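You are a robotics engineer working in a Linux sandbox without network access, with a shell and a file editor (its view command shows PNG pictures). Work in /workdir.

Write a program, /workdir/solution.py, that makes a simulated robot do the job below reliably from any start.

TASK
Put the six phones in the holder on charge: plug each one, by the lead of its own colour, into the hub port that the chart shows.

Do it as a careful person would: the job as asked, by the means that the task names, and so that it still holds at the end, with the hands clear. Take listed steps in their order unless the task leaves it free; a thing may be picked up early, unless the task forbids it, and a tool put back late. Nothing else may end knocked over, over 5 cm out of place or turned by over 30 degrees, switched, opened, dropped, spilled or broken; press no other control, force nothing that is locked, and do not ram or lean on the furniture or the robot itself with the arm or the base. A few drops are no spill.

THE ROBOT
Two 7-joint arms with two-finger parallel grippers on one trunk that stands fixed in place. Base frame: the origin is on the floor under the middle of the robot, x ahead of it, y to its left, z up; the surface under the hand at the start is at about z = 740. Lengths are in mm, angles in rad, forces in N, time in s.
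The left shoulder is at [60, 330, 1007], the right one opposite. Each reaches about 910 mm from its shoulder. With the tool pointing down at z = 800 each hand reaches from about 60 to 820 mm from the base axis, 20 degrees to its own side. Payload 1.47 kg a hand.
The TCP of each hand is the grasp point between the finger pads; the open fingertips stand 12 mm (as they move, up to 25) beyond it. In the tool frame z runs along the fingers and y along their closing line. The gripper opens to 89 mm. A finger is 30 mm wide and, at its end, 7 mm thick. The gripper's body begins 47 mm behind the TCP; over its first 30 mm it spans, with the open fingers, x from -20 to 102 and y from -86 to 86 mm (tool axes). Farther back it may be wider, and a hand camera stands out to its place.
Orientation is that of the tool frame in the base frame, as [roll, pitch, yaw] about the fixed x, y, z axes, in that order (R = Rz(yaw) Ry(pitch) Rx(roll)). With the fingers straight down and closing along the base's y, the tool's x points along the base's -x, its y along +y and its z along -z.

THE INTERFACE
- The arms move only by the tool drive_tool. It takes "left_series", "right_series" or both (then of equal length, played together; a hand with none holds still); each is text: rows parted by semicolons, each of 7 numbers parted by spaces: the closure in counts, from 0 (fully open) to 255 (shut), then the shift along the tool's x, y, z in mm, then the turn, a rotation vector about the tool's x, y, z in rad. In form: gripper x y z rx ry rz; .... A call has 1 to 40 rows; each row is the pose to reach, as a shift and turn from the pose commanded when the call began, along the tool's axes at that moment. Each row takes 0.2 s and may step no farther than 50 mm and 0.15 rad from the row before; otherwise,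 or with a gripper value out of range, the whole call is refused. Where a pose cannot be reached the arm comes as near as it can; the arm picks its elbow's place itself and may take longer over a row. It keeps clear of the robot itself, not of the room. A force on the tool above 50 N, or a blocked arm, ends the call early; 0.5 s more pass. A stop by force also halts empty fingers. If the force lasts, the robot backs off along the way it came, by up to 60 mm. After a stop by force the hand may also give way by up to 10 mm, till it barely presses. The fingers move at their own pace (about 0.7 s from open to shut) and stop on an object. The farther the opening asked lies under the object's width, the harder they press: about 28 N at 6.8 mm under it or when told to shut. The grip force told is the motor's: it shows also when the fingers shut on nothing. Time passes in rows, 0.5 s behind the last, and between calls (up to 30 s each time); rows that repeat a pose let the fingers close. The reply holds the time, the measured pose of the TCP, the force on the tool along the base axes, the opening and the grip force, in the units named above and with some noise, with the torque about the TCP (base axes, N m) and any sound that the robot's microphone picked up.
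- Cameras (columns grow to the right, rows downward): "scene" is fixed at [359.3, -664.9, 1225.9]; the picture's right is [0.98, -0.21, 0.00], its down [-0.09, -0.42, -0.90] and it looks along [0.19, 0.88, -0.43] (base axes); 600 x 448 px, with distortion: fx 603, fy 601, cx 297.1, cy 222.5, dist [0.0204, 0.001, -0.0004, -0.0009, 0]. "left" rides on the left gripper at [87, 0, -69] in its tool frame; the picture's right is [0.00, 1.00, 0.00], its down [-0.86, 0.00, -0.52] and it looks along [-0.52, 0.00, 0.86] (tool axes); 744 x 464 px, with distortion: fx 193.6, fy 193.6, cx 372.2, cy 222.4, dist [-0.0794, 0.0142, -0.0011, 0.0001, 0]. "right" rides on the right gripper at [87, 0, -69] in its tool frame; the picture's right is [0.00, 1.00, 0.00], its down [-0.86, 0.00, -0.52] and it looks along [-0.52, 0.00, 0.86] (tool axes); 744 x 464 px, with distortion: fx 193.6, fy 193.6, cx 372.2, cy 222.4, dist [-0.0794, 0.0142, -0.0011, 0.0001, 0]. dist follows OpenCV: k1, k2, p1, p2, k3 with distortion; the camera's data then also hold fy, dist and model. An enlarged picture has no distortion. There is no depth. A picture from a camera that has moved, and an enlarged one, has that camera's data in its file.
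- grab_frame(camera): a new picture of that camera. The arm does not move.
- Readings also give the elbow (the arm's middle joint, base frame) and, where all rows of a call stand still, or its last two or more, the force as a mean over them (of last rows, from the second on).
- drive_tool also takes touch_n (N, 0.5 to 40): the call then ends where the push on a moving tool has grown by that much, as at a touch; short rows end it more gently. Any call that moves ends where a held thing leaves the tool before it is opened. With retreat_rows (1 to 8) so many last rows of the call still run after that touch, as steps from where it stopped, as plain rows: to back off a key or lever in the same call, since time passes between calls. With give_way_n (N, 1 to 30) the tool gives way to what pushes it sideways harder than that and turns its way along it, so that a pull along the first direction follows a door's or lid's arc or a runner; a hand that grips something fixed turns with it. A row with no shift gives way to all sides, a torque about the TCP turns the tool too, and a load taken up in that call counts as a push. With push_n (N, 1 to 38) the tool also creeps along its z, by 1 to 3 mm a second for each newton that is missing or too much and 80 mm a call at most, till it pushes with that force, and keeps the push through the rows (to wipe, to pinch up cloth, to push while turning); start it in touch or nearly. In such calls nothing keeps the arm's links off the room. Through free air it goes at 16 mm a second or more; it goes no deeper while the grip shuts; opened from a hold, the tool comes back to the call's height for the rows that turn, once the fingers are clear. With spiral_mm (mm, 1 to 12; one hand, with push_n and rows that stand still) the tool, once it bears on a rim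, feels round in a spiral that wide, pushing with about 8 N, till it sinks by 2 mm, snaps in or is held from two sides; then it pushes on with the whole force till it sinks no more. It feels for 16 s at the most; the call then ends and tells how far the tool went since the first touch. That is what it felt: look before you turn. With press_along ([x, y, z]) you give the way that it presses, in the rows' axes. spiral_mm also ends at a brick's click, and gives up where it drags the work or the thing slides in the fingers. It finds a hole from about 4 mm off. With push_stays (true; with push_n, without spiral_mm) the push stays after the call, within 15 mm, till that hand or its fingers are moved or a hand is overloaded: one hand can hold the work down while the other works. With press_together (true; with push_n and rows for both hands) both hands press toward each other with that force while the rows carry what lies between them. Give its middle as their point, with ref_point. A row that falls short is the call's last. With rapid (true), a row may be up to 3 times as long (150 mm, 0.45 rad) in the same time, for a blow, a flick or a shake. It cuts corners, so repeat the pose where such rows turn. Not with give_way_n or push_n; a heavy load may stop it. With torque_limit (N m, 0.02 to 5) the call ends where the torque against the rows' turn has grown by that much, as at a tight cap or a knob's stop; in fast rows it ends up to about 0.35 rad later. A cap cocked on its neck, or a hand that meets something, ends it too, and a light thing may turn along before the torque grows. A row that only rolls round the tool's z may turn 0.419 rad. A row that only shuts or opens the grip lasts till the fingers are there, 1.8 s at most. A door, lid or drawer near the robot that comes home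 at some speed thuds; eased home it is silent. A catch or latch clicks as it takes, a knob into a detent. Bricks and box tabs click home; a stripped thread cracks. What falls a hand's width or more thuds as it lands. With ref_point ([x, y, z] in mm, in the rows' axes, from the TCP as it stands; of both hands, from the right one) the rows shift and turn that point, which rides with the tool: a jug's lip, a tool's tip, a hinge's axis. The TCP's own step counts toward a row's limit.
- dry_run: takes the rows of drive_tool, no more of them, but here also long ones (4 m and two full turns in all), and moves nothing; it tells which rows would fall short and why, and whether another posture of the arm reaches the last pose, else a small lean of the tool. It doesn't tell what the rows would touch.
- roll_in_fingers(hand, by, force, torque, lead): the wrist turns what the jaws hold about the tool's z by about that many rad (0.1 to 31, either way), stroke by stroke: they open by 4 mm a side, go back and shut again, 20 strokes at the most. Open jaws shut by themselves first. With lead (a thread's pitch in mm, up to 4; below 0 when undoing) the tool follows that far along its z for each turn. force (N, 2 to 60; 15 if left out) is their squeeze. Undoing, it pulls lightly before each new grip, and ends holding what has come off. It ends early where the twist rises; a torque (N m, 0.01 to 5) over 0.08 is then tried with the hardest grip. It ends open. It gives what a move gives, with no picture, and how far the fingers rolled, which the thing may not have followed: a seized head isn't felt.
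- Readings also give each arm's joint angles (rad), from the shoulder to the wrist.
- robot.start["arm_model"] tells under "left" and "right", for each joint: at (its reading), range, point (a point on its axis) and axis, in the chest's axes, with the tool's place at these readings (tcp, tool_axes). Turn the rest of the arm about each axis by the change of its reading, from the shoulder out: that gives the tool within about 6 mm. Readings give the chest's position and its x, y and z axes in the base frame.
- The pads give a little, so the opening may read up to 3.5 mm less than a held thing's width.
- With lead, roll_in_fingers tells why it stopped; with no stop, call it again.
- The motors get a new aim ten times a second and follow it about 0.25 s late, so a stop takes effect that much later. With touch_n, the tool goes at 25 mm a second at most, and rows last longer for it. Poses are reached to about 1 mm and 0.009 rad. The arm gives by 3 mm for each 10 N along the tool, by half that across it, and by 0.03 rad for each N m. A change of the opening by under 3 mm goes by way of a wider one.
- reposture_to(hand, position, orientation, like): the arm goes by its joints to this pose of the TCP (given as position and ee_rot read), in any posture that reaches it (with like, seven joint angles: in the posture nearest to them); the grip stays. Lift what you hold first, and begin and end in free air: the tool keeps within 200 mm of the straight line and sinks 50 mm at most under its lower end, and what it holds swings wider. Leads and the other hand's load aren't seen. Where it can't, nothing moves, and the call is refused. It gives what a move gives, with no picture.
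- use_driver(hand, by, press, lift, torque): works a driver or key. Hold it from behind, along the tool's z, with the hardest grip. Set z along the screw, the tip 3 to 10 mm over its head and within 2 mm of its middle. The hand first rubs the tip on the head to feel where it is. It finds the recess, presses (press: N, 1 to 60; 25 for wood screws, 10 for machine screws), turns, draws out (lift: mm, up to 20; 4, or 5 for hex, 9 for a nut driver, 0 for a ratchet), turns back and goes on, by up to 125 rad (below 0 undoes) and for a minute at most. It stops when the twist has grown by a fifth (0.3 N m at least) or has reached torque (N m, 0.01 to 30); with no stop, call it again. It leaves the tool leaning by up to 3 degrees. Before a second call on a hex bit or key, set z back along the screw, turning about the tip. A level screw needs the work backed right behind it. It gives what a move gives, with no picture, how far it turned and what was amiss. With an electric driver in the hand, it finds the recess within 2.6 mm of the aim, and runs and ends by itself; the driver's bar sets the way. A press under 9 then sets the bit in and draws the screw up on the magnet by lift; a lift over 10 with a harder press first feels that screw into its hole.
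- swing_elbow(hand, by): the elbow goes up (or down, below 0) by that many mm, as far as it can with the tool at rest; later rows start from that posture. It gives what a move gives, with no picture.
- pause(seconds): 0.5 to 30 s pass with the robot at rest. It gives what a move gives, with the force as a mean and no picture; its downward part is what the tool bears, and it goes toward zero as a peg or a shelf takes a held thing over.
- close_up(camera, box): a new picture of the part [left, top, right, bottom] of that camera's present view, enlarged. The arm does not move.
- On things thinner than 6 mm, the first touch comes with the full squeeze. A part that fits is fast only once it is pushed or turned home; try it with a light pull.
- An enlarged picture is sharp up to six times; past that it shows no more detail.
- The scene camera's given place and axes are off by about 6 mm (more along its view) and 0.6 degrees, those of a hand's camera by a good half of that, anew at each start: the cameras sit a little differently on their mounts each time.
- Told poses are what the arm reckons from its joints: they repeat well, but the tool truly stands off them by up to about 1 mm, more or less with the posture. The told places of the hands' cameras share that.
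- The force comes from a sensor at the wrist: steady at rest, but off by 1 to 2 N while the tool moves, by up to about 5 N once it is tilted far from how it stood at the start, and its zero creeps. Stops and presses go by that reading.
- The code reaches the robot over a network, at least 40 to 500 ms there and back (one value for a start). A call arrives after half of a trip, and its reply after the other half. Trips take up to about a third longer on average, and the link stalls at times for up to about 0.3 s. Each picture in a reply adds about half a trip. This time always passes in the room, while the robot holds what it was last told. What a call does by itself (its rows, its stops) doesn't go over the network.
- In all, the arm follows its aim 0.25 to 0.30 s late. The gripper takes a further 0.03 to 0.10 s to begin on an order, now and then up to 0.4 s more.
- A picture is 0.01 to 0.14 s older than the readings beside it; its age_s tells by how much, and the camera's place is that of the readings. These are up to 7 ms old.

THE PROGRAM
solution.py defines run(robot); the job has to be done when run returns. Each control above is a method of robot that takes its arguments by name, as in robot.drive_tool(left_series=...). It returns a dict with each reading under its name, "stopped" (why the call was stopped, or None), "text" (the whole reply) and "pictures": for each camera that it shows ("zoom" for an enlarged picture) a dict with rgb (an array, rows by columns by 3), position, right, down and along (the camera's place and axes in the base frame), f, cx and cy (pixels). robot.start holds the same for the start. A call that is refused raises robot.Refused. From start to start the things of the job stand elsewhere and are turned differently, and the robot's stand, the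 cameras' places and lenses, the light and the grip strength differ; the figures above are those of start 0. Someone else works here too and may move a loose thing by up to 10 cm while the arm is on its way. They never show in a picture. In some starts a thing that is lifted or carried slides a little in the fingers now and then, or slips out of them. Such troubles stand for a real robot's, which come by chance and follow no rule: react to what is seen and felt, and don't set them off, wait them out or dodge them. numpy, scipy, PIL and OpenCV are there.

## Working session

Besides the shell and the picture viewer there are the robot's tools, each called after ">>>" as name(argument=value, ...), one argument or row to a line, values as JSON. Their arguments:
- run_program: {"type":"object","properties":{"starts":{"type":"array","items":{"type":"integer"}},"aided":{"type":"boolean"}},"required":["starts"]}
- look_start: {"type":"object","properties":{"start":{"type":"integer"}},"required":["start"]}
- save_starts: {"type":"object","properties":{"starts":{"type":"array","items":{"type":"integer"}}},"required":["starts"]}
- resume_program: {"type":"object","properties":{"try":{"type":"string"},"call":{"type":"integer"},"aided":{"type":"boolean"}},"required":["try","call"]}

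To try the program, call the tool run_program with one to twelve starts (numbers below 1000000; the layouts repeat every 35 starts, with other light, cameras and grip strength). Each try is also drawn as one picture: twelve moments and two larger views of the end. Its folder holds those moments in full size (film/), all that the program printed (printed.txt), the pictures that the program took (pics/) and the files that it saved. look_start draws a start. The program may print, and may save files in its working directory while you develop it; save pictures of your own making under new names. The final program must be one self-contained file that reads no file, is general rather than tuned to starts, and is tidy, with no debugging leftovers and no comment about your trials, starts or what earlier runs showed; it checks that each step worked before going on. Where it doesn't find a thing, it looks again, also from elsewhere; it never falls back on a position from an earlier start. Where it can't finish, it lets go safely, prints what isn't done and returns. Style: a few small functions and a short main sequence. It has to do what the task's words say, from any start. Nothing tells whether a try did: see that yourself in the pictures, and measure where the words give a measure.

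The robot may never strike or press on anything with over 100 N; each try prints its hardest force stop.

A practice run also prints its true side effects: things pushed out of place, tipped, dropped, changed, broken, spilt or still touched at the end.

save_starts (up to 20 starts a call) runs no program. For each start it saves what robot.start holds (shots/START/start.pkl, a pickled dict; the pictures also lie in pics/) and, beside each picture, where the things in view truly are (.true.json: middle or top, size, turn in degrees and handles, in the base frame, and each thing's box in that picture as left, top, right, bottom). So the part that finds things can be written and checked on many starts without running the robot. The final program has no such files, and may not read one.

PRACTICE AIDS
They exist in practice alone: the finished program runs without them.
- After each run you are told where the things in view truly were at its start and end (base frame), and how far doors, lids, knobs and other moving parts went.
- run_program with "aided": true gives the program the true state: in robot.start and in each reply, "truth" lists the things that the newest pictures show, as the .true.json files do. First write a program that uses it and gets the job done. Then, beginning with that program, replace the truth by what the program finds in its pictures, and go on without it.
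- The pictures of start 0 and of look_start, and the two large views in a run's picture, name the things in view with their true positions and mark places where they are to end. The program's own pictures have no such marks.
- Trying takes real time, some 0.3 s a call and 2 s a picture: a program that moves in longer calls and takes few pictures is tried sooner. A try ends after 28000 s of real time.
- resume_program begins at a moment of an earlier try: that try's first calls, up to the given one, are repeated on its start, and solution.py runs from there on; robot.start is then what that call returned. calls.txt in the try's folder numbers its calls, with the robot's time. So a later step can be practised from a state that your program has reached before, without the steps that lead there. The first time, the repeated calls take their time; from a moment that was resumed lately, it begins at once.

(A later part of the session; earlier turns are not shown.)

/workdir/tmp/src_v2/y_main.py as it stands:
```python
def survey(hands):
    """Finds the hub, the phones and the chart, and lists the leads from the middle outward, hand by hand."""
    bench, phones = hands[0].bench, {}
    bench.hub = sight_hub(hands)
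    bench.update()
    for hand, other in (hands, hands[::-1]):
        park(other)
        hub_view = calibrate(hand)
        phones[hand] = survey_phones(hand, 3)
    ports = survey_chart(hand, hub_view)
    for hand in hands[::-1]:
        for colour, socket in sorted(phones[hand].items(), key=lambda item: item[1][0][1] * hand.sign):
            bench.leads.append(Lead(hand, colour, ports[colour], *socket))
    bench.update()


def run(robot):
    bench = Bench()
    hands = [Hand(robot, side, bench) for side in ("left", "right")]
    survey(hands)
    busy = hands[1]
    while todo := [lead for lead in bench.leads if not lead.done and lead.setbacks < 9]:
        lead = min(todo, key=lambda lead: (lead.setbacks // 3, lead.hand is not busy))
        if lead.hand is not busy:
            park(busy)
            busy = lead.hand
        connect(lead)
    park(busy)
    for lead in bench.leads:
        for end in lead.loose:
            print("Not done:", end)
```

```bash
cd /workdir && cat src/f_lead.py src/f_survey.py src/g_pick.py src/h_hang.py
```

```text
class End:
    """One plug of a lead, with the socket that it belongs in, the colour round that socket and its hand."""

    def __init__(self, hand, colour, kind, at, face):
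        self.hand, self.colour, self.kind, self.at, self.face, self.done = hand, colour, kind, at, face, False

    def __str__(self):
        return f"the {self.colour} lead's plug for the {'hub' if self.kind is WIDE else 'phone'}"


class Lead:
    """A lead with its two ends, the hub's first, and the hand on whose side it lies."""

    def __init__(self, hand, colour, port, socket, kind):
        self.hand, self.colour, self.setbacks, self.trouble, self.tried, self.given_up = hand, colour, 0, None, [], False
        self.port, self.phone = End(hand.other, colour, WIDE, port, "white"), End(hand, colour, kind, socket, colour)
        self.ends = [self.port, self.phone]

    @property
    def loose(self):
        return [end for end in self.ends if not end.done]

    @property
    def done(self):
        return not self.loose


def park(hand):
    """Takes the hand up and out of the way."""
    place = hand.bench.hub + [-140, 290 * hand.sign, 260]
    if np.linalg.norm(hand.p - place) > 20:
        rise(hand)
        hand.travel(place, frame([0.2, 0, -1], X))


def rise(hand, height=TABLE + 175):
    if hand.p[2] < height:
        hand.move(np.array([*hand.p[:2], height]), step=25)


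def sight_hub(hands):
    """A first place for the hub, from the pictures at the start or else from above the table."""
    hub, score = max((find_hub(View(hand.lens, hand)) for hand in hands), key=lambda found: found[1])
    for eye in ([480, 0, 1080], [420, -100, 1120], [540, 60, 1120]):
        if score < 0.62 and hands[0].aim(np.array(eye), np.array([*eye[:2], TABLE])):
            hub, score = find_hub(hands[0].look(around(np.array([*eye[:2], TABLE]), 400, 400, 0)))
    return hub if score >= 0.62 else None


def calibrate(hand):
    """Finds the camera's mount and colour cast, and the hub, from three views of the ports; returns the first."""
    bench, views, side = hand.bench, [], hand.sign * Y
    for eye, target, up in ((-60 * X + 70 * side + 200 * Z, -60 * X + 70 * side, X),
                            (-110 * X + 20 * side + 190 * Z, 30 * X + 20 * side, X),
                            (-100 * X + 60 * side + 190 * Z, 40 * X + 60 * side, -X)):
        if hand.aim(bench.hub + eye, bench.hub + target, up):
            views.append(hand.look(around(bench.hub - 15 * X, 35, 125, 0)))
    if not views:
        return None
    hand.white = hub_white(views[0], bench.hub)
    for view in views:
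        view.white = hand.white
    mount, hub, heading, count = fit_ports(views, bench.hub)
    if count < 9:
        return None
    hand.mount, bench.hub = mount, hub
    bench.heading = heading if abs(heading) > 0.02 else 0.0
    bench.update()
    return views[0].place(mount)


def survey_phones(hand, wanted):
    """The sockets of the phones on the hand's side, from as many views as it takes."""
    hub, views, phones = hand.bench.hub, [], {}
    for x, y in ((130, 50), (130, 150), (100, 100), (150, 0)):
        if len(phones) < wanted and hand.aim(hub + [x, y * hand.sign, 290], hub + [x + 30, y * hand.sign, 0]):
            views.append(hand.look(around(hub + [160, 110 * hand.sign, 95], 20, 115, 0)))
            phones = {c: s for c, s in find_phones(views, hub).items() if (s[0][1] - hub[1]) * hand.sign > 0}
    return phones


def survey_chart(hand, hub_view):
    """The port for each colour."""
    bench = hand.bench
    for eye in ([0, 0, 290], [40, -50, 320], [-40, 30, 260]):
        if hand.aim(bench.hub + eye, bench.hub + [330, 0, 50]):
            chart = hand.look(bench.hub + np.array([[290, 280, 80], [290, -280, 80], [370, 0, 370]]))
            ports = read_chart(chart, hub_view, bench.hub + PORTS @ turn(Z * bench.heading).T)
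            if ports:
                return ports
    return {}


def search(lead):
    """The lead's small plug where it lies; else its wide one, if that is loose; or None."""
    hand, hub, kinds = lead.hand, lead.hand.bench.hub, [end.kind for end in lead.loose]
    worth = lambda plug: plug.score - 0.3 * (plug.kind is WIDE) - 0.2 * sum(np.linalg.norm(plug.at - at) < 12 for at in lead.tried)
    found = []
    for x, y in ((40, 160), (70, 290), (70, 30), (-70, 220), (-70, 20)):
        spot = hub + [x, y * hand.sign, -30]
        if max(map(worth, found), default=0) < 0.55 and hand.aim(spot + 300 * Z, spot - 40 * X):
            view = hand.look(around(spot + 30 * X, 130, 170, 0))
            plugs = lying_plugs(view, hand.bench, lead.colour, kinds)
            dump(f'{tag()}_search_{lead.colour}', view, plugs=plugs); note('search', x, y, [brief(p) for p in plugs[:3]]) #DEV
            found += [plug for plug in plugs if plug.score > 0.45]
    return max(found, key=worth, default=None)


# A grip: how far back from the plug's body, the camera over the lead (1) or over the tip (-1), its lean and roll.
Grip = namedtuple("Grip", "back way lean roll")
ROLLS = (0, 0.12, -0.12, 0.24, -0.24)
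FIRM_GRIPS = [Grip(0, 1, lean, roll) for roll in ROLLS for lean in (0.21, 0.32, 0.45)]
TURNED_GRIPS = [Grip(0, -1, lean, roll) for roll in ROLLS for lean in (0, 0.25)]
NECK_GRIPS = [Grip(back, way, lean, roll) for back in (27, 50) for roll in ROLLS for way in (1, -1) for lean in (0, 0.25)]
CLIMB = 150 * Z


def grip_pose(plug, grip):
    """The TCP's pose for a lying plug: leaning over its lead, with the fingers short of its front."""
    R = turn(X * grip.roll) @ frame([np.sin(grip.lean), 0, -np.cos(grip.lean)], -grip.way * X)
    corners = around(24 * Z, 15, gap(plug, grip) / 2 + 6, 0) @ R.T
    p = [plug.kind.length / 2 - 3.5 - grip.back - corners[:, 0].max(), 24 * -R[1, 2], -spans(plug)[1] / 2 - corners[:, 2].min()]
    return middle_of(plug) + level_axes(plug) @ p, level_axes(plug) @ R


def gap(plug, grip):
    """How far the fingers are open when they come down."""
    return 12 if grip.back else spans(plug)[0] + 6


def postures_for(hand, p, R, opening):
    """Postures from which the hand can come down to a low pose, if that is clear of everything."""
    middles, radii = hand_balls(p + np.outer([3, 30, 60, 90], Z), R, opening)
    if (distance(middles, hand.bench.boxes) - radii).min() < 1:
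        return []
    return [q for q in hand.chain.postures(p + CLIMB, R, hand.bench.wall) if hand.reaches(p, R, q, 3, np.s_[-6:])]


def approach(hand, plug, grips):
    """Takes the hand over a plug for the first of the grips that is clear of everything; returns that grip."""
    failures = 0
    for grip in grips:
        p, R = grip_pose(plug, grip)
        goals = postures_for(hand, p, R, gap(plug, grip))
        if goals and hand.travel(p + CLIMB, R, goals):
            note('grip', grip) #DEV
            hand.move(p + 45 * Z, R, step=30)
            return grip
        failures += bool(goals)
        if failures == 3:
            break
    raise Setback("the plug lies out of reach")


def close_look(lead, plug):
    """The plug as it shows from just above."""
    view = lead.hand.look(around(middle_of(plug), 36, 36, 0))
    middle = middle_of(plug) - (view.eye - plug.at) / (view.eye - plug.at)[2] * (spans(plug)[1] - plug.kind.thick) / 2
    seen = settle(view, plug.colour, [end.kind for end in lead.loose], middle, level_axes(plug)[:, 0])
    dump(f'{tag()}_close_{plug.colour}', view, plugs=[seen]); note('close', brief(seen), 'moved', np.round(seen.at - plug.at, 1), truth_of(view, seen)) #DEV
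    return seen


def reach_for(lead, plug, grips):
    """Brings the hand over a plug, anew if it lies otherwise than it seemed; returns the plug and the grip for it."""
    for _ in range(3):
        grip = approach(lead.hand, plug, grips)
        first, plug = plug, close_look(lead, plug)
        if plug.score < 0.4:
            break
        if np.linalg.norm(plug.at - first.at) < 12 and plug.axes[:, 0] @ first.axes[:, 0] > 0.9:
            return plug, grip
        rise(lead.hand)
    raise Setback("the plug does not lie where it seemed to")


def touch_down(hand, p, R, opening=None):
    """Lowers the fingers to the table; returns how much higher than expected they met something."""
    hand.move(p + 16 * Z, R, opening, step=20, rest=1)
    hand.move(p - 4 * Z, R, step=3, touch_n=3)
    early = hand.p[2] - p[2]
    hand.move(np.array([*p[:2], hand.p[2] + 0.7]))
    note('touch', round(early, 1)) #DEV
    return early


def close_on(hand, plug):
    """Closes the fingers on a plug, which they turn square to them."""
    at, way = (hand.R.T @ v * [1, 0, 1] for v in (middle_of(plug) - hand.p, plug.axes[:, 0]))
    hand.move(opening=0, rest=1)
    note('width', hand.width) #DEV
    if hand.width > 2:
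        hand.held = plug._replace(at=at + plug.kind.length / 2 * unit(way), axes=frame(np.cross(way, Y), way))
    hand.firm = -1.0 < hand.width - plug.kind.width < 0.6 and way[0] < 0


def release(hand):
    """Opens the fingers a little."""
    hand.held = None
    hand.move(opening=hand.width + 6, rest=1)


def put_down(hand):
    """Lays what the hand holds on the table at its side."""
    spot = hand.bench.hub + [40, 300 * hand.sign, 10]
    if hand.travel(spot + CLIMB, frame([0.2, 0, -1], X * np.sign(hand.held.axes[0, 0]))):
        hand.move(spot - 12 * Z, step=20)
    release(hand)
    rise(hand)


def fetch(lead):
    """Picks a lead up from the table: by its small plug, else by whatever can be had."""
    hand, alone = lead.hand, lead.port.done
    park(hand.other)
    hand.move(opening=30)
    plug = need(search(lead), "no plug is to be seen")
    need(not (alone and on_edge(plug)), "the plug lies on its edge")
    by_neck = any(np.linalg.norm(plug.at - at) < 12 for at in lead.tried)
    lead.tried.append(plug.at)
    plug, grip = reach_for(lead, plug, FIRM_GRIPS if alone else (FIRM_GRIPS + TURNED_GRIPS) * (not by_neck) + NECK_GRIPS)
    early = touch_down(hand, *grip_pose(plug, grip), gap(plug, grip))
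    close_on(hand, plug)
    hand.firm &= early < 4.5 and not grip.back
    if alone and not hand.firm:
        release(hand)
    rise(hand, hand.p[2] + CLIMB[2])
    need(hand.held, "the fingers missed the plug")
    if plug.kind is WIDE:
        hang(hand)
        put_down(hand)
        raise Setback("the small plug cannot be had")


def station(hand):
    """Where a hand lets a plug hang for the other one, and the level way along which that one comes."""
    return hand.bench.hub + [-50, 150 * hand.sign, 55], turn(Z * 0.25 * hand.sign)[:, 0]


def hang(hand, turned=0.0):
    """Lifts what the hand holds until the lead hangs free, and brings its lower plug gently to the station."""
    spot, way = station(hand)
    way = turn(Z * turned) @ way
    R = frame(0.6 * way - 0.8 * Z, way * np.sign(hand.held.axes[0, 0]))
    top = spot + 60 * way + 410 * Z
    for share in (0, 0.4, 0.7, 1):
        lift = np.array([*(hand.p + share * (top - hand.p))[:2], top[2]])
        low = lift - 160 * Z * (hand.p[2] < top[2] - 50)
        goals = [q for q in hand.chain.postures(low, R, hand.bench.wall) if hand.reaches(lift, R, q, 3) and hand.reaches(top, R, q, 3)]
        if goals and hand.travel(low, R, goals):
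            for p in (lift, top):
                hand.move(p, R, step=np.linalg.norm(p - hand.p) / 12.5 + 0.1)
            return
    raise Setback("the lead cannot be lifted")


def air_pose(plug, back=0.0, lean=0.25):
    """The TCP's pose for a plug that points down, or so far before it: the fingers reach past it, short of its front."""
    R = frame([np.sin(lean), 0, -np.cos(lean)], -X)
    return plug.at + plug.axes @ ([-3, 0, back - 10] - R @ [-15, 0, 24]), plug.axes @ R


def toward(plug, way):
    """The plug with that face as its top which looks against a level way."""
    if plug.kind is ROUND:
        return plug._replace(axes=frame(np.cross(plug.axes[:, 0], np.cross(plug.axes[:, 0], way)), plug.axes[:, 0]))
    return plug._replace(axes=plug.axes * ([1, 1, 1] if plug.axes[:, 2] @ way < 0 else [1, -1, -1]))


def await_plug(end):
    """The end's hand watches its hanging plug until that has stopped swinging; returns it with the view."""
    hand, (spot, way) = end.hand, station(end.hand.other)
    hand.move(opening=50)
    need(hand.travel(*air_pose(Plug(end.colour, end.kind, spot + 50 * Z, frame(-way, -Z)), 110)), "the station is out of reach")
    last = None
    for _ in range(10):
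        view = hand.look(around(spot + 10 * Z, 40, 40, 70))
        plug = hanging_plug(view, end, spot, way)
        dump(f'{tag()}_hang_{end.colour}', view, plugs=[plug] if plug else [], spot=spot, way=way); note('hang', hand.reply['t'], plug and (np.round(plug.at - spot, 1), np.round(Rot.from_matrix(frame(-way, -Z).T @ toward(plug, way).axes).as_rotvec(), 2), round(plug.score, 2), truth_of(view, plug))) #DEV
        if plug and last and np.linalg.norm(np.cross(middle_of(plug) - middle_of(last), view.ray(plug.at))) < 1:
            return toward(plug, way), view
        last = plug
        hand.hear(hand.robot.pause(seconds=1.0))
    raise Setback("no plug hangs still at the station")


def take(end, plug, view):
    """The end's hand closes on its hanging plug, after a second look from near by; tells whether it could get at it."""
    hand, way = end.hand, station(end.hand.other)[1]
    leans = (lean for lean in (0.25, 0.4, 0.12) if hand.reaches(*air_pose(plug, 0, lean), hand.q, 5))
    lean = next(leans, None)
    if lean is None or not hand.shift(*air_pose(plug, 40, lean)):
        return False
    near = hand.look(around(middle_of(plug), 22, 22, 28))
    plug = toward(fit_plug([view, near], fit_plug([near], plug, HANGING), HANGING), way)
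    dump(f'{tag()}_near_{end.colour}', near, plugs=[plug]); note('near', lean, np.round(Rot.from_matrix(frame(-way, -Z).T @ plug.axes).as_rotvec(), 2), round(plug.score, 2), truth_of(near, plug)) #DEV
    need(plug.score > 0.45, "the two views of the plug do not agree")
    hand.move(*air_pose(plug, 0, lean), step=15, rest=1)
    close_on(hand, plug)
    if not hand.firm:
        release(hand)
        hand.move(hand.p - 60 * hand.R[:, 2], opening=50)
    return need(hand.firm, "the fingers missed the plug")


def hand_over(lead, end):
    """Lets the lead hang from the hand that holds it, and takes its free end with the other hand."""
    holder, turned = end.hand.other, 0.0
    way = station(holder)[1]
    for _ in range(3):
        hang(holder, turned)
        plug, view = await_plug(end)
        askew = np.arctan2(np.cross(way, -plug.axes[:, 2])[2], way @ -plug.axes[:, 2])
        if abs(askew) < 0.6 and take(end, plug, view):
            return make_way(lead, holder)
        turned = ((turned - askew) * holder.sign + 2.3) % np.pi * holder.sign - 2.3 * holder.sign
    raise Setback("the hanging plug is out of reach")


def make_way(lead, holder):
    """With a plug in each hand: slackens the lead, and leaves room for the wide plug to go to its port."""
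    taker = holder.other
    above = lead.port.at + [15, 70 * holder.sign, min(holder.p[2] - taker.p[2], 380) - 45]
    need(holder.shift(above, holder.R) or holder.travel(above, holder.R), "the lead cannot be slackened")
    if taker is lead.hand:
        need(taker.travel(lead.port.at + [-30, 230 * taker.sign, 170], frame(X - 0.25 * Z, Z)), "there is no room")
```

```bash
cd /workdir && cat src/i_seat.py src/y_main.py; echo ------; cat tmp/mock.py; echo -----; cat dv.py; echo ----; cat sm.py
```

```text
def in_hand(hand):
    """Looks whether the plug has slid in the fingers, and notes how it sits now."""
    held = hand.held
    hand.firm &= abs(hand.width - held.kind.width) < 1.3
    need(hand.firm, "the plug has turned in the fingers")
    guess = held._replace(at=hand.p + hand.R @ held.at, axes=hand.R @ held.axes)
    view = hand.look(around(middle_of(guess), 12, 12, 22))
    fits = [fit_plug([view], guess._replace(at=guess.at + shift * guess.axes[:, 0]), [2, 0.1, 1.5, 0.01, 0.04, 0.01], True)
            for shift in (0, -5, 5)]
    seen = max(fits, key=lambda plug: plug.score - 0.04 * np.linalg.norm(plug.at - guess.at))
    dump(f'{tag()}_held_{held.colour}', view, plugs=[seen], guess=guess); note('held', round(seen.score, 2), 'moved', np.round(guess.axes.T @ (seen.at - guess.at), 1), np.round(Rot.from_matrix(guess.axes.T @ seen.axes).as_rotvec()[1], 2), truth_of(view, seen), '| prior', truth_of(view, guess)[-20:]) #DEV
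    if seen.score > 0.5:
        hand.held = seen._replace(at=hand.R.T @ (seen.at - hand.p), axes=hand.R.T @ seen.axes)


def over(end, height, back=0):
    """The TCP's pose that holds an end's plug upright, with its tip so high over its socket and so far before it."""
    held = end.hand.held
    R = turn(Z * end.hand.bench.heading) @ frame(-X, -Z) @ held.axes.T
    return end.at + [-back, 0, height] - R @ (held.at + held.kind.tip * held.axes[:, 0]), R


def depth(end):
    """How far the plug's tip is below the rim of its socket."""
    return (over(end, 0)[0] - end.hand.p)[2]


def press(hand, force, **options):
    """Pushes the held plug down; tells whether it snapped in."""
    hand.move(push_n=force, press_along=(hand.R.T @ -Z).tolist(), **options)
    note('  press', force, hand.heard, [v for k, v in hand.reply.items() if 'first touch' in k], (hand.stopped or '')[30:90]) #DEV
    return "snap" in hand.heard


def regrip(hand, higher):
    """Takes hold of a standing plug anew, somewhat higher."""
    place, held = hand.p + higher * Z, hand.held
    release(hand)
    for _ in range(2):
        hand.move(place)
    hand.held = held._replace(at=held.at + higher * held.axes[:, 0])
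    hand.move(opening=0, rest=1)


def push_home(end):
    """Feels for the socket under the plug and pushes it in, with a new grip if need be; tells whether it sits."""
    hand = end.hand
    snapped = press(hand, 18, rest=2, spiral_mm=4)
    note('SEAT', end, round(depth(end), 1), hand.heard, [v for k, v in hand.reply.items() if 'first touch' in k], (hand.stopped or '')[30:90]) #DEV
    if snapped or depth(end) < 3.5:
        return snapped
    regrip(hand, 4)
    note('AGAIN', hand.width) #DEV
    return press(hand, 24, rest=10)


def seat(end):
    """Plugs in a plug that is held before its socket, if that socket shows free; tells whether it sits."""
    hand = end.hand
    hand.move(*over(end, 58), step=15)
    in_hand(hand)
    hand.move(*over(end, 16), step=20, rest=1)
    view = hand.look(around(end.at + 15 * Z, 10, 14, 20))
    at, score = find_socket(view, end.at, end.kind, end.face, [7, 4])
    dump(f'{tag()}_socket_{end.colour}', view, socket=at); note('socket', np.round(at - end.at, 1), round(score, 2), 'HIDDEN' * (score < 0.75)) #DEV
    if score < 0.75:
        return False
    end.at = at
    for height in (4, 2):
        hand.move(*over(end, height))
    sits = push_home(end)
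    dump(f'{tag()}_seated_{end.colour}', view := hand.look(around(end.at + 15 * Z, 10, 14, 20))); note(truth_of(view, hand.held)) #DEV
    return sits


def plug_in(end):
    """Plugs in the plug that an end's hand holds, and lets go of it."""
    hand = end.hand
    if not hand.firm:
        return put_down(hand)
    if not hand.other.held:
        park(hand.other)
    p, R = over(end, 58, 30)
    goals = [q for q in hand.chain.postures(p, R, hand.bench.wall) if hand.reaches(*over(end, -end.kind.tip), q, -4)]
    need(hand.travel(p, R, goals), "the socket is out of reach")
    end.done = any(seat(end) for _ in range(2))
    if end.done:
        release(hand)
    hand.move(hand.p + 16 * Z, step=8)
    hand.move(hand.p + [-60 * end.done, 0, 30], step=15)
    hand.bench.update()
    need(end.done, "the plug does not go in")


def unplug(end):
    """Takes a wide plug out of the hub again, so that its lead can be lifted by it."""
    hand = end.hand
    park(hand.other)
    plug = Plug(end.colour, end.kind, end.at + Z, turn(Z * hand.bench.heading) @ frame(-X, -Z))
    hand.move(opening=plug.kind.width + 6)
    p, R = air_pose(plug)
    need(hand.travel(p + [-60, 0, 40], R), "the hub is out of reach")
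    for offset in ([-35, 0, 5], [0, 0, 0]):
        hand.move(p + offset, R, step=15, rest=1)
    close_on(hand, plug)
    end.done = False
    hand.bench.update()
    hand.move(p + 16 * Z, step=4)
    hand.move(p + [-30, 0, 150], step=25)
    need(hand.held, "the fingers missed the plug")


def advance(lead):
    """Does the next thing that a lead needs."""
    free = [end for end in lead.loose if not end.hand.held]
    note('=====', lead.colour, 'plug_in' if not free else 'hand_over' if len(free) < len(lead.loose) else 'fetch', lead.setbacks, lead.hand.reply['t'], 'call', _CALLS[0]) #DEV
    if not free:
        plug_in(lead.loose[0])
    elif len(free) < len(lead.loose):
        hand_over(lead, free[0])
    elif lead.port.done and lead.given_up:
        lead.given_up = False
        unplug(lead.port)
    else:
        lead.given_up = True
        fetch(lead)
        lead.given_up = False


def connect(lead, patience):
    """Works on a lead until both of its plugs sit, or until there have been so many setbacks."""
    while not lead.done and lead.setbacks < patience:
        try:
            advance(lead)
        except Setback as setback:
            lead.setbacks, lead.trouble = lead.setbacks + 1, setback
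            note('SETBACK', setback) #DEV
            for end in lead.ends:
                if not end.hand.held:
                    rise(end.hand)
        dump(f'{tag()}_scene', View(lead.hand.robot.grab_frame(camera='scene')['pictures']['scene'], lead.hand)) if lead.hand.held is None or lead.setbacks else 0 #DEV
    for end in lead.ends:
        if end.hand.held:
            put_down(end.hand)


def survey(hands):
    """Finds the hub, the phones and the chart, and lists the leads from the middle outward."""
    bench, phones = hands[0].bench, {}
    bench.hub = sight_hub(hands)
    bench.update()
    for hand in hands:
        park(hand.other)
        hub_view = calibrate(hand)
        phones[hand] = survey_phones(hand, 3)
    ports = survey_chart(hand, hub_view)
    leads = [Lead(hand, colour, ports[colour], *socket) for hand in hands for colour, socket in phones[hand].items()]
    bench.leads = sorted(leads, key=lambda lead: abs(lead.phone.at[1] - bench.hub[1] + 15))
    bench.update()


def run(robot):
    bench = Bench()
    left, right = hands = [Hand(robot, side, bench) for side in ("left", "right")]
    left.other, right.other = right, left
    survey(hands)
    for patience in (4,):
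        for lead in bench.leads[:LEADS]:
            connect(lead, patience)
    for hand in hands:
        park(hand)
    for lead in bench.leads:
        for end in lead.loose:
            note("Not done:", end, lead.trouble)
LEADS = 6 #DEV
------
"""kinematic dry run of the whole job with perfect sight: python3 tmp/mock.py [starts] [swap]"""
from dv import *
import json, time, re
LOG=[]; lib.note=lambda *a:LOG.append(' '.join(map(str,a))); lib.log=lambda *a:None; lib.dump=lambda *a,**k:None; lib.truth_of=lambda *a:''; lib._CALLS=[0]
HUBS={14:(393,80),26:(493,130),27:(543,80),0:(543,130),30:(543,130),**{k:(493,80) for k in (2,9,12,13,15,17,24,25,29)}}
class Rb:
    class Refused(Exception): pass
    def __init__(s,st): s.start=pickle.load(open(f'/workdir/shots/{st}/start.pkl','rb')); s.r=dict(s.start); s.calls=0; s.gap=1e9; s.taut=0; s.worst=''
    def put(s,h,q,w=None):
        for qq in np.linspace(h.q,q,8):
            a,ra=h.chain.balls(qq,20); b,rb=h.other.chain.balls(h.other.q,20); g=(np.linalg.norm(a[:,None]-b,axis=-1)-ra[:,None]-rb).min()
            if g<s.gap: s.gap=g; s.worst=[l for l in LOG if l.startswith('==')][-1:]
            p,R=h.chain.forward(qq)[:2]
            if s.lead:
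                rears=[]
                for e in s.lead.ends:
                    if e.done: rears.append(e.at+50*Z)
                    elif e.hand.held:
                        pp,RR=(p,R) if e.hand is h else (e.hand.p,e.hand.R); rears.append(pp+RR@(e.hand.held.at-50*e.hand.held.axes[:,0]))
                if len(rears)==2 and not s.fresh: s.taut=max(s.taut,np.linalg.norm(rears[0]-rears[1]))
        if np.abs(q-h.q).max()>0.02: s.fresh=False
        s.r[h.side+'_position']=p; s.r[h.side+'_ee_rot']=Rot.from_matrix(R).as_euler('xyz'); s.r[h.side+'_joint angles']=q
        if w is not None: s.r[h.side+'_width']=w
        s.calls+=1; s.r['stopped']=None; s.r['heard']=''; return s.r
    def reposture_to(s,hand,position,like,orientation): return s.put(s.h[hand],np.array(like))
    def pause(s,seconds): return s.r
    def grab_frame(s,camera): return {'pictures':{'scene':s.start['pictures']['scene']}}
    def drive_tool(s,**k):
        side='left' if 'left_series' in k else 'right'; h=s.h[side]; v=np.array(k[side+'_series'].split(';')[-1].split(),float)
        p,R=h.p+h.R@v[1:4],h.R@turn(v[4:]); q=h.q
        for _ in range(2): q,miss=h.chain.inverse(p,R,q,h.bench.wall)
        if miss>3 or not h.chain.legal(q): LOG.append(f'SHORT {side} {miss:.0f}')
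        w=88.7*(1-v[0]/255)
        if v[0]==255:
            w=next(e.kind.width for e in s.lead.ends if e.hand is h)
            if h.width>w+2: s.fresh=True
        r=s.put(h,q,w)
        if 'push_n' in k: r['heard']='snap'
        return r
def job(st,swap=False):
    LOG.clear(); rb=Rb(st); b=Bench(); b.hub=np.array([*HUBS.get(st,(543,30)),775.]); L,Rr=[Hand(rb,s,b) for s in ('left','right')]; L.other,Rr.other=Rr,L; rb.h={'left':L,'right':Rr}; rb.lead=None
    for h in (L,Rr): h.hear(rb.put(h,h.q)); h.look=lambda *a:None
    b.leads=[Lead(L if y>0 else Rr,c,b.hub+PORTS[n-1],b.hub+[161,y,z],k) for c,k,y,z,n in (('yellow',FLAT,-37,100,3),('green',FLAT,37,100,4),('white',ROUND,-111,84,6),('blue',ROUND,111,84,1),('purple',FLAT,-185,100,5),('red',FLAT,185,100,2))]
    b.update(); T={t['name']:t for f in glob.glob(f'/workdir/shots/{st}/pics/*.true.json') for t in (lambda t:t if isinstance(t,list) else t['things'])(json.load(open(f)))}
    def search(lead):
        if lead.port.done: return None
        t=T.get(f'{lead.colour} small plug') or dict(centre=T['purple charging lead']['centre']+np.array([120,-30,2]),yaw=-90)
        a=turn(Z*np.radians(t['yaw']+90)); pl=Plug(lead.colour,lead.phone.kind,np.array(t['centre'])+13*a[:,0],a,0.8)
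        spot=b.hub+[40,160*lead.hand.sign,-30]; lead.hand.aim(spot+300*Z,spot-40*X); return pl
    lib.search=search; lib.close_look=lambda lead,p:p; lib.in_hand=lambda h:None; lib.find_socket=lambda v,at,*a:(at,1)
    class V:
        def ray(s,p): return X
    for h in (L,Rr): h.look=lambda *a:V()
    lib.hanging_plug=lambda v,end,spot,way:Plug(end.colour,end.kind,spot,frame(-way,-Z),0.8); lib.fit_plug=lambda v,p,*a:p
    co=lib.close_on
    def close_on(h,p):
        co(h,p)
        if swap and p.kind is not WIDE and abs(p.axes[2,0])<0.5: h.firm=False
    lib.close_on=close_on
    for h in (L,Rr): park(h)
    out=[]
    for lead in b.leads:
        rb.lead=lead; rb.gap=1e9; rb.taut=0; n=len(LOG); connect(lead,4)
        fl=[l[:44] for l in LOG[n:] if re.match('SETB|SHORT|NOTR|grip Grip.back=[1-9]|grip.*way=-1',l) and not (swap and 'no plug is' in l)]
        if fl or not lead.done or rb.gap<62 or rb.taut>335: out.append(f"{lead.colour}{'' if lead.done else ' FAILED'} gap {rb.gap:.0f} {rb.worst[0].split()[2] if rb.gap<62 else ''} taut {rb.taut:.0f} {sorted(set(fl))}")
    lib.close_on=co
    print(st,b.hub[:2],'calls',rb.calls,*out,sep='\n    ' if out else ' ',flush=True)
if __name__=='__main__':
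    import warnings; warnings.simplefilter('ignore')
    for st in [int(a) for a in sys.argv[1:] if a.isdigit()]: job(st,'swap' in sys.argv)
-----
import pickle, glob, sys, os, numpy as np, cv2, importlib.util
sys.path.insert(0,'/workdir')
src=''.join(open(f).read() for f in ['/workdir/src/a_head.py','/workdir/src/dev.py']+sorted(glob.glob('/workdir/src/[b-y]_*.py')))
open('/workdir/tmp/lib.py','w').write(src)
sys.path.insert(0,'/workdir/tmp')
from lib import *
import lib
np.set_printoptions(precision=2,suppress=True,linewidth=170)
def load(f):
    d=pickle.load(open(f,'rb')); v=View.__new__(View); v.white=np.full(3,210.); v.paints={}; v.__dict__.update(d)
    v.rgb=cv2.imdecode(d['rgb'],1)[...,::-1].copy(); v.name=os.path.basename(f)[:-4]; return v
def montage(ims,nc,sc=1.0,names=None,out='/workdir/tmp/a.png'):
    H=max(i.shape[0] for i in ims); W=max(i.shape[1] for i in ims); t=[]
    for k,i in enumerate(ims):
        if i.ndim==2: i=np.dstack([i]*3)
        c=np.zeros((H,W,3),np.uint8); c[:i.shape[0],:i.shape[1]]=i
        c=cv2.resize(c,None,fx=sc,fy=sc,interpolation=cv2.INTER_AREA if sc<1 else cv2.INTER_CUBIC)
        if names: cv2.putText(c,str(names[k]),(3,14),0,0.5,(255,255,0),1)
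        t.append(c)
    while len(t)%nc: t.append(np.zeros_like(t[0]))
    cv2.imwrite(out,np.vstack([np.hstack(t[j:j+nc]) for j in range(0,len(t),nc)])[...,::-1])
def show(files,nc,sc):
    vs=[load(f) for f in files]; montage([v.rgb for v in vs],nc,sc,[v.name for v in vs])
def calib(v,d,side):
    m,h,W=pickle.load(open('/workdir/tmp/cal.pkl','rb'))[d,side]; v.white=W; v.place(m); v.hub=h; return v
def draw(v,plug,im=None,col=(255,0,255)):
    im=v.rgb.copy() if im is None else im
    pts,_=outline(v,plug)
    for u in v.project(plug.at+np.vstack([pts,[[plug.kind.tip,0,0]]])@plug.axes.T): cv2.circle(im,tuple(np.round(u*16).astype(int)),16,col,-1,cv2.LINE_AA,4)
    return im
KINDS={k.name:k for k in (WIDE,FLAT,ROUND)}
def P(t): return Plug(t[0],KINDS[t[1]],*t[2:])
def drawn(f):
    v=load(f); im=v.rgb.copy()
    for t in getattr(v,'plugs',[]): draw(v,P(t),im)
    if hasattr(v,'socket'): cv2.drawMarker(im,tuple(np.round(v.project(v.socket)).astype(int)),(255,0,255),0,12)
    return im
def look(pat,nc,sc,crop=None):
    fs=sorted(f for p in pat.split() for f in glob.glob('/workdir/runs/'+p+'.pkl'))
    montage([drawn(f)[:,crop:744-crop] if crop else drawn(f) for f in fs],nc,sc,[f.split('/')[-2].split('start')[1]+':'+os.path.basename(f)[:-4] for f in fs])
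----
"""summary of a run: python3 sm.py 015 [start ...] [-v]"""
import sys,glob,re
run=sys.argv[1]; v='-v' in sys.argv; want=[a for a in sys.argv[2:] if a!='-v']
for d in sorted(glob.glob(f'/workdir/runs/{run}_start*'),key=lambda d:int(d.split('start')[1])):
    st=d.split('start')[1]
    if want and st not in want: continue
    try: L=open(d+'/log.txt').read()
    except OSError: print(st,'no log'); continue
    parts=L.split('===== '); out=[]
    flags=lambda p:[k+(f'x{p.count(k)}' if p.count(k)>1 else '') for k in ('REFUSED','NOROUTE','NOTRAVEL','NOGRIP','LAY','AGAIN','HEARD','Traceback','NOCARRY','NOLAY','HIDDEN','passed its limit','Grip(back=27','Grip(back=50','way=-1','lean=0.6') if k in p]
    if flags(parts[0]): out.append('survey:'+','.join(flags(parts[0])))
    ok=0
    for p in parts[1:]:
        m=re.match(r"the (\w+) lead's plug for the (\w+) (\d+) ([\d.]+) call (\d+)",p)
        if not m: continue
        name=f'{m[1]}-{m[2]}@{m[5]}'; f=flags(p); seats=re.findall(r'^SEAT.*? (-?[\d.]+) (\w*) ',p,re.M); ns=p.count('\nsearch')
        good=len(seats)==1 and seats[0][1]=='snap'; ok+=any(s[1]=='snap' for s in seats)
        t=re.findall(r'^touch (\S+)',p,re.M); w=re.findall(r'^width (\S+)',p,re.M); c=re.findall(r'^close \w+ (\w+) (\[.*?\]) (yaw=\S+ dip=\S+ roll=\S+ s=\S+)',p,re.M)
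        f2=[x for x in f if not x.startswith('REFUSED')]
        if v or not good or f2 or ns>1 or float(t[0])>2.5:
            out.append(f"{name} srch{ns} {' | '.join(x[2] for x in c)} t={','.join(t)} w={','.join(w)} seat={[' '.join(s) for s in seats]} {' '.join(f)}"+(' postponed' if not c and 'crossed' in p and not f else ''))
    print(f'## {st}: snaps {ok}', 'refusals', L.count('REFUSED'), *re.findall(r'^END.*',L,re.M)); [print('   ',o) for o in out]
```

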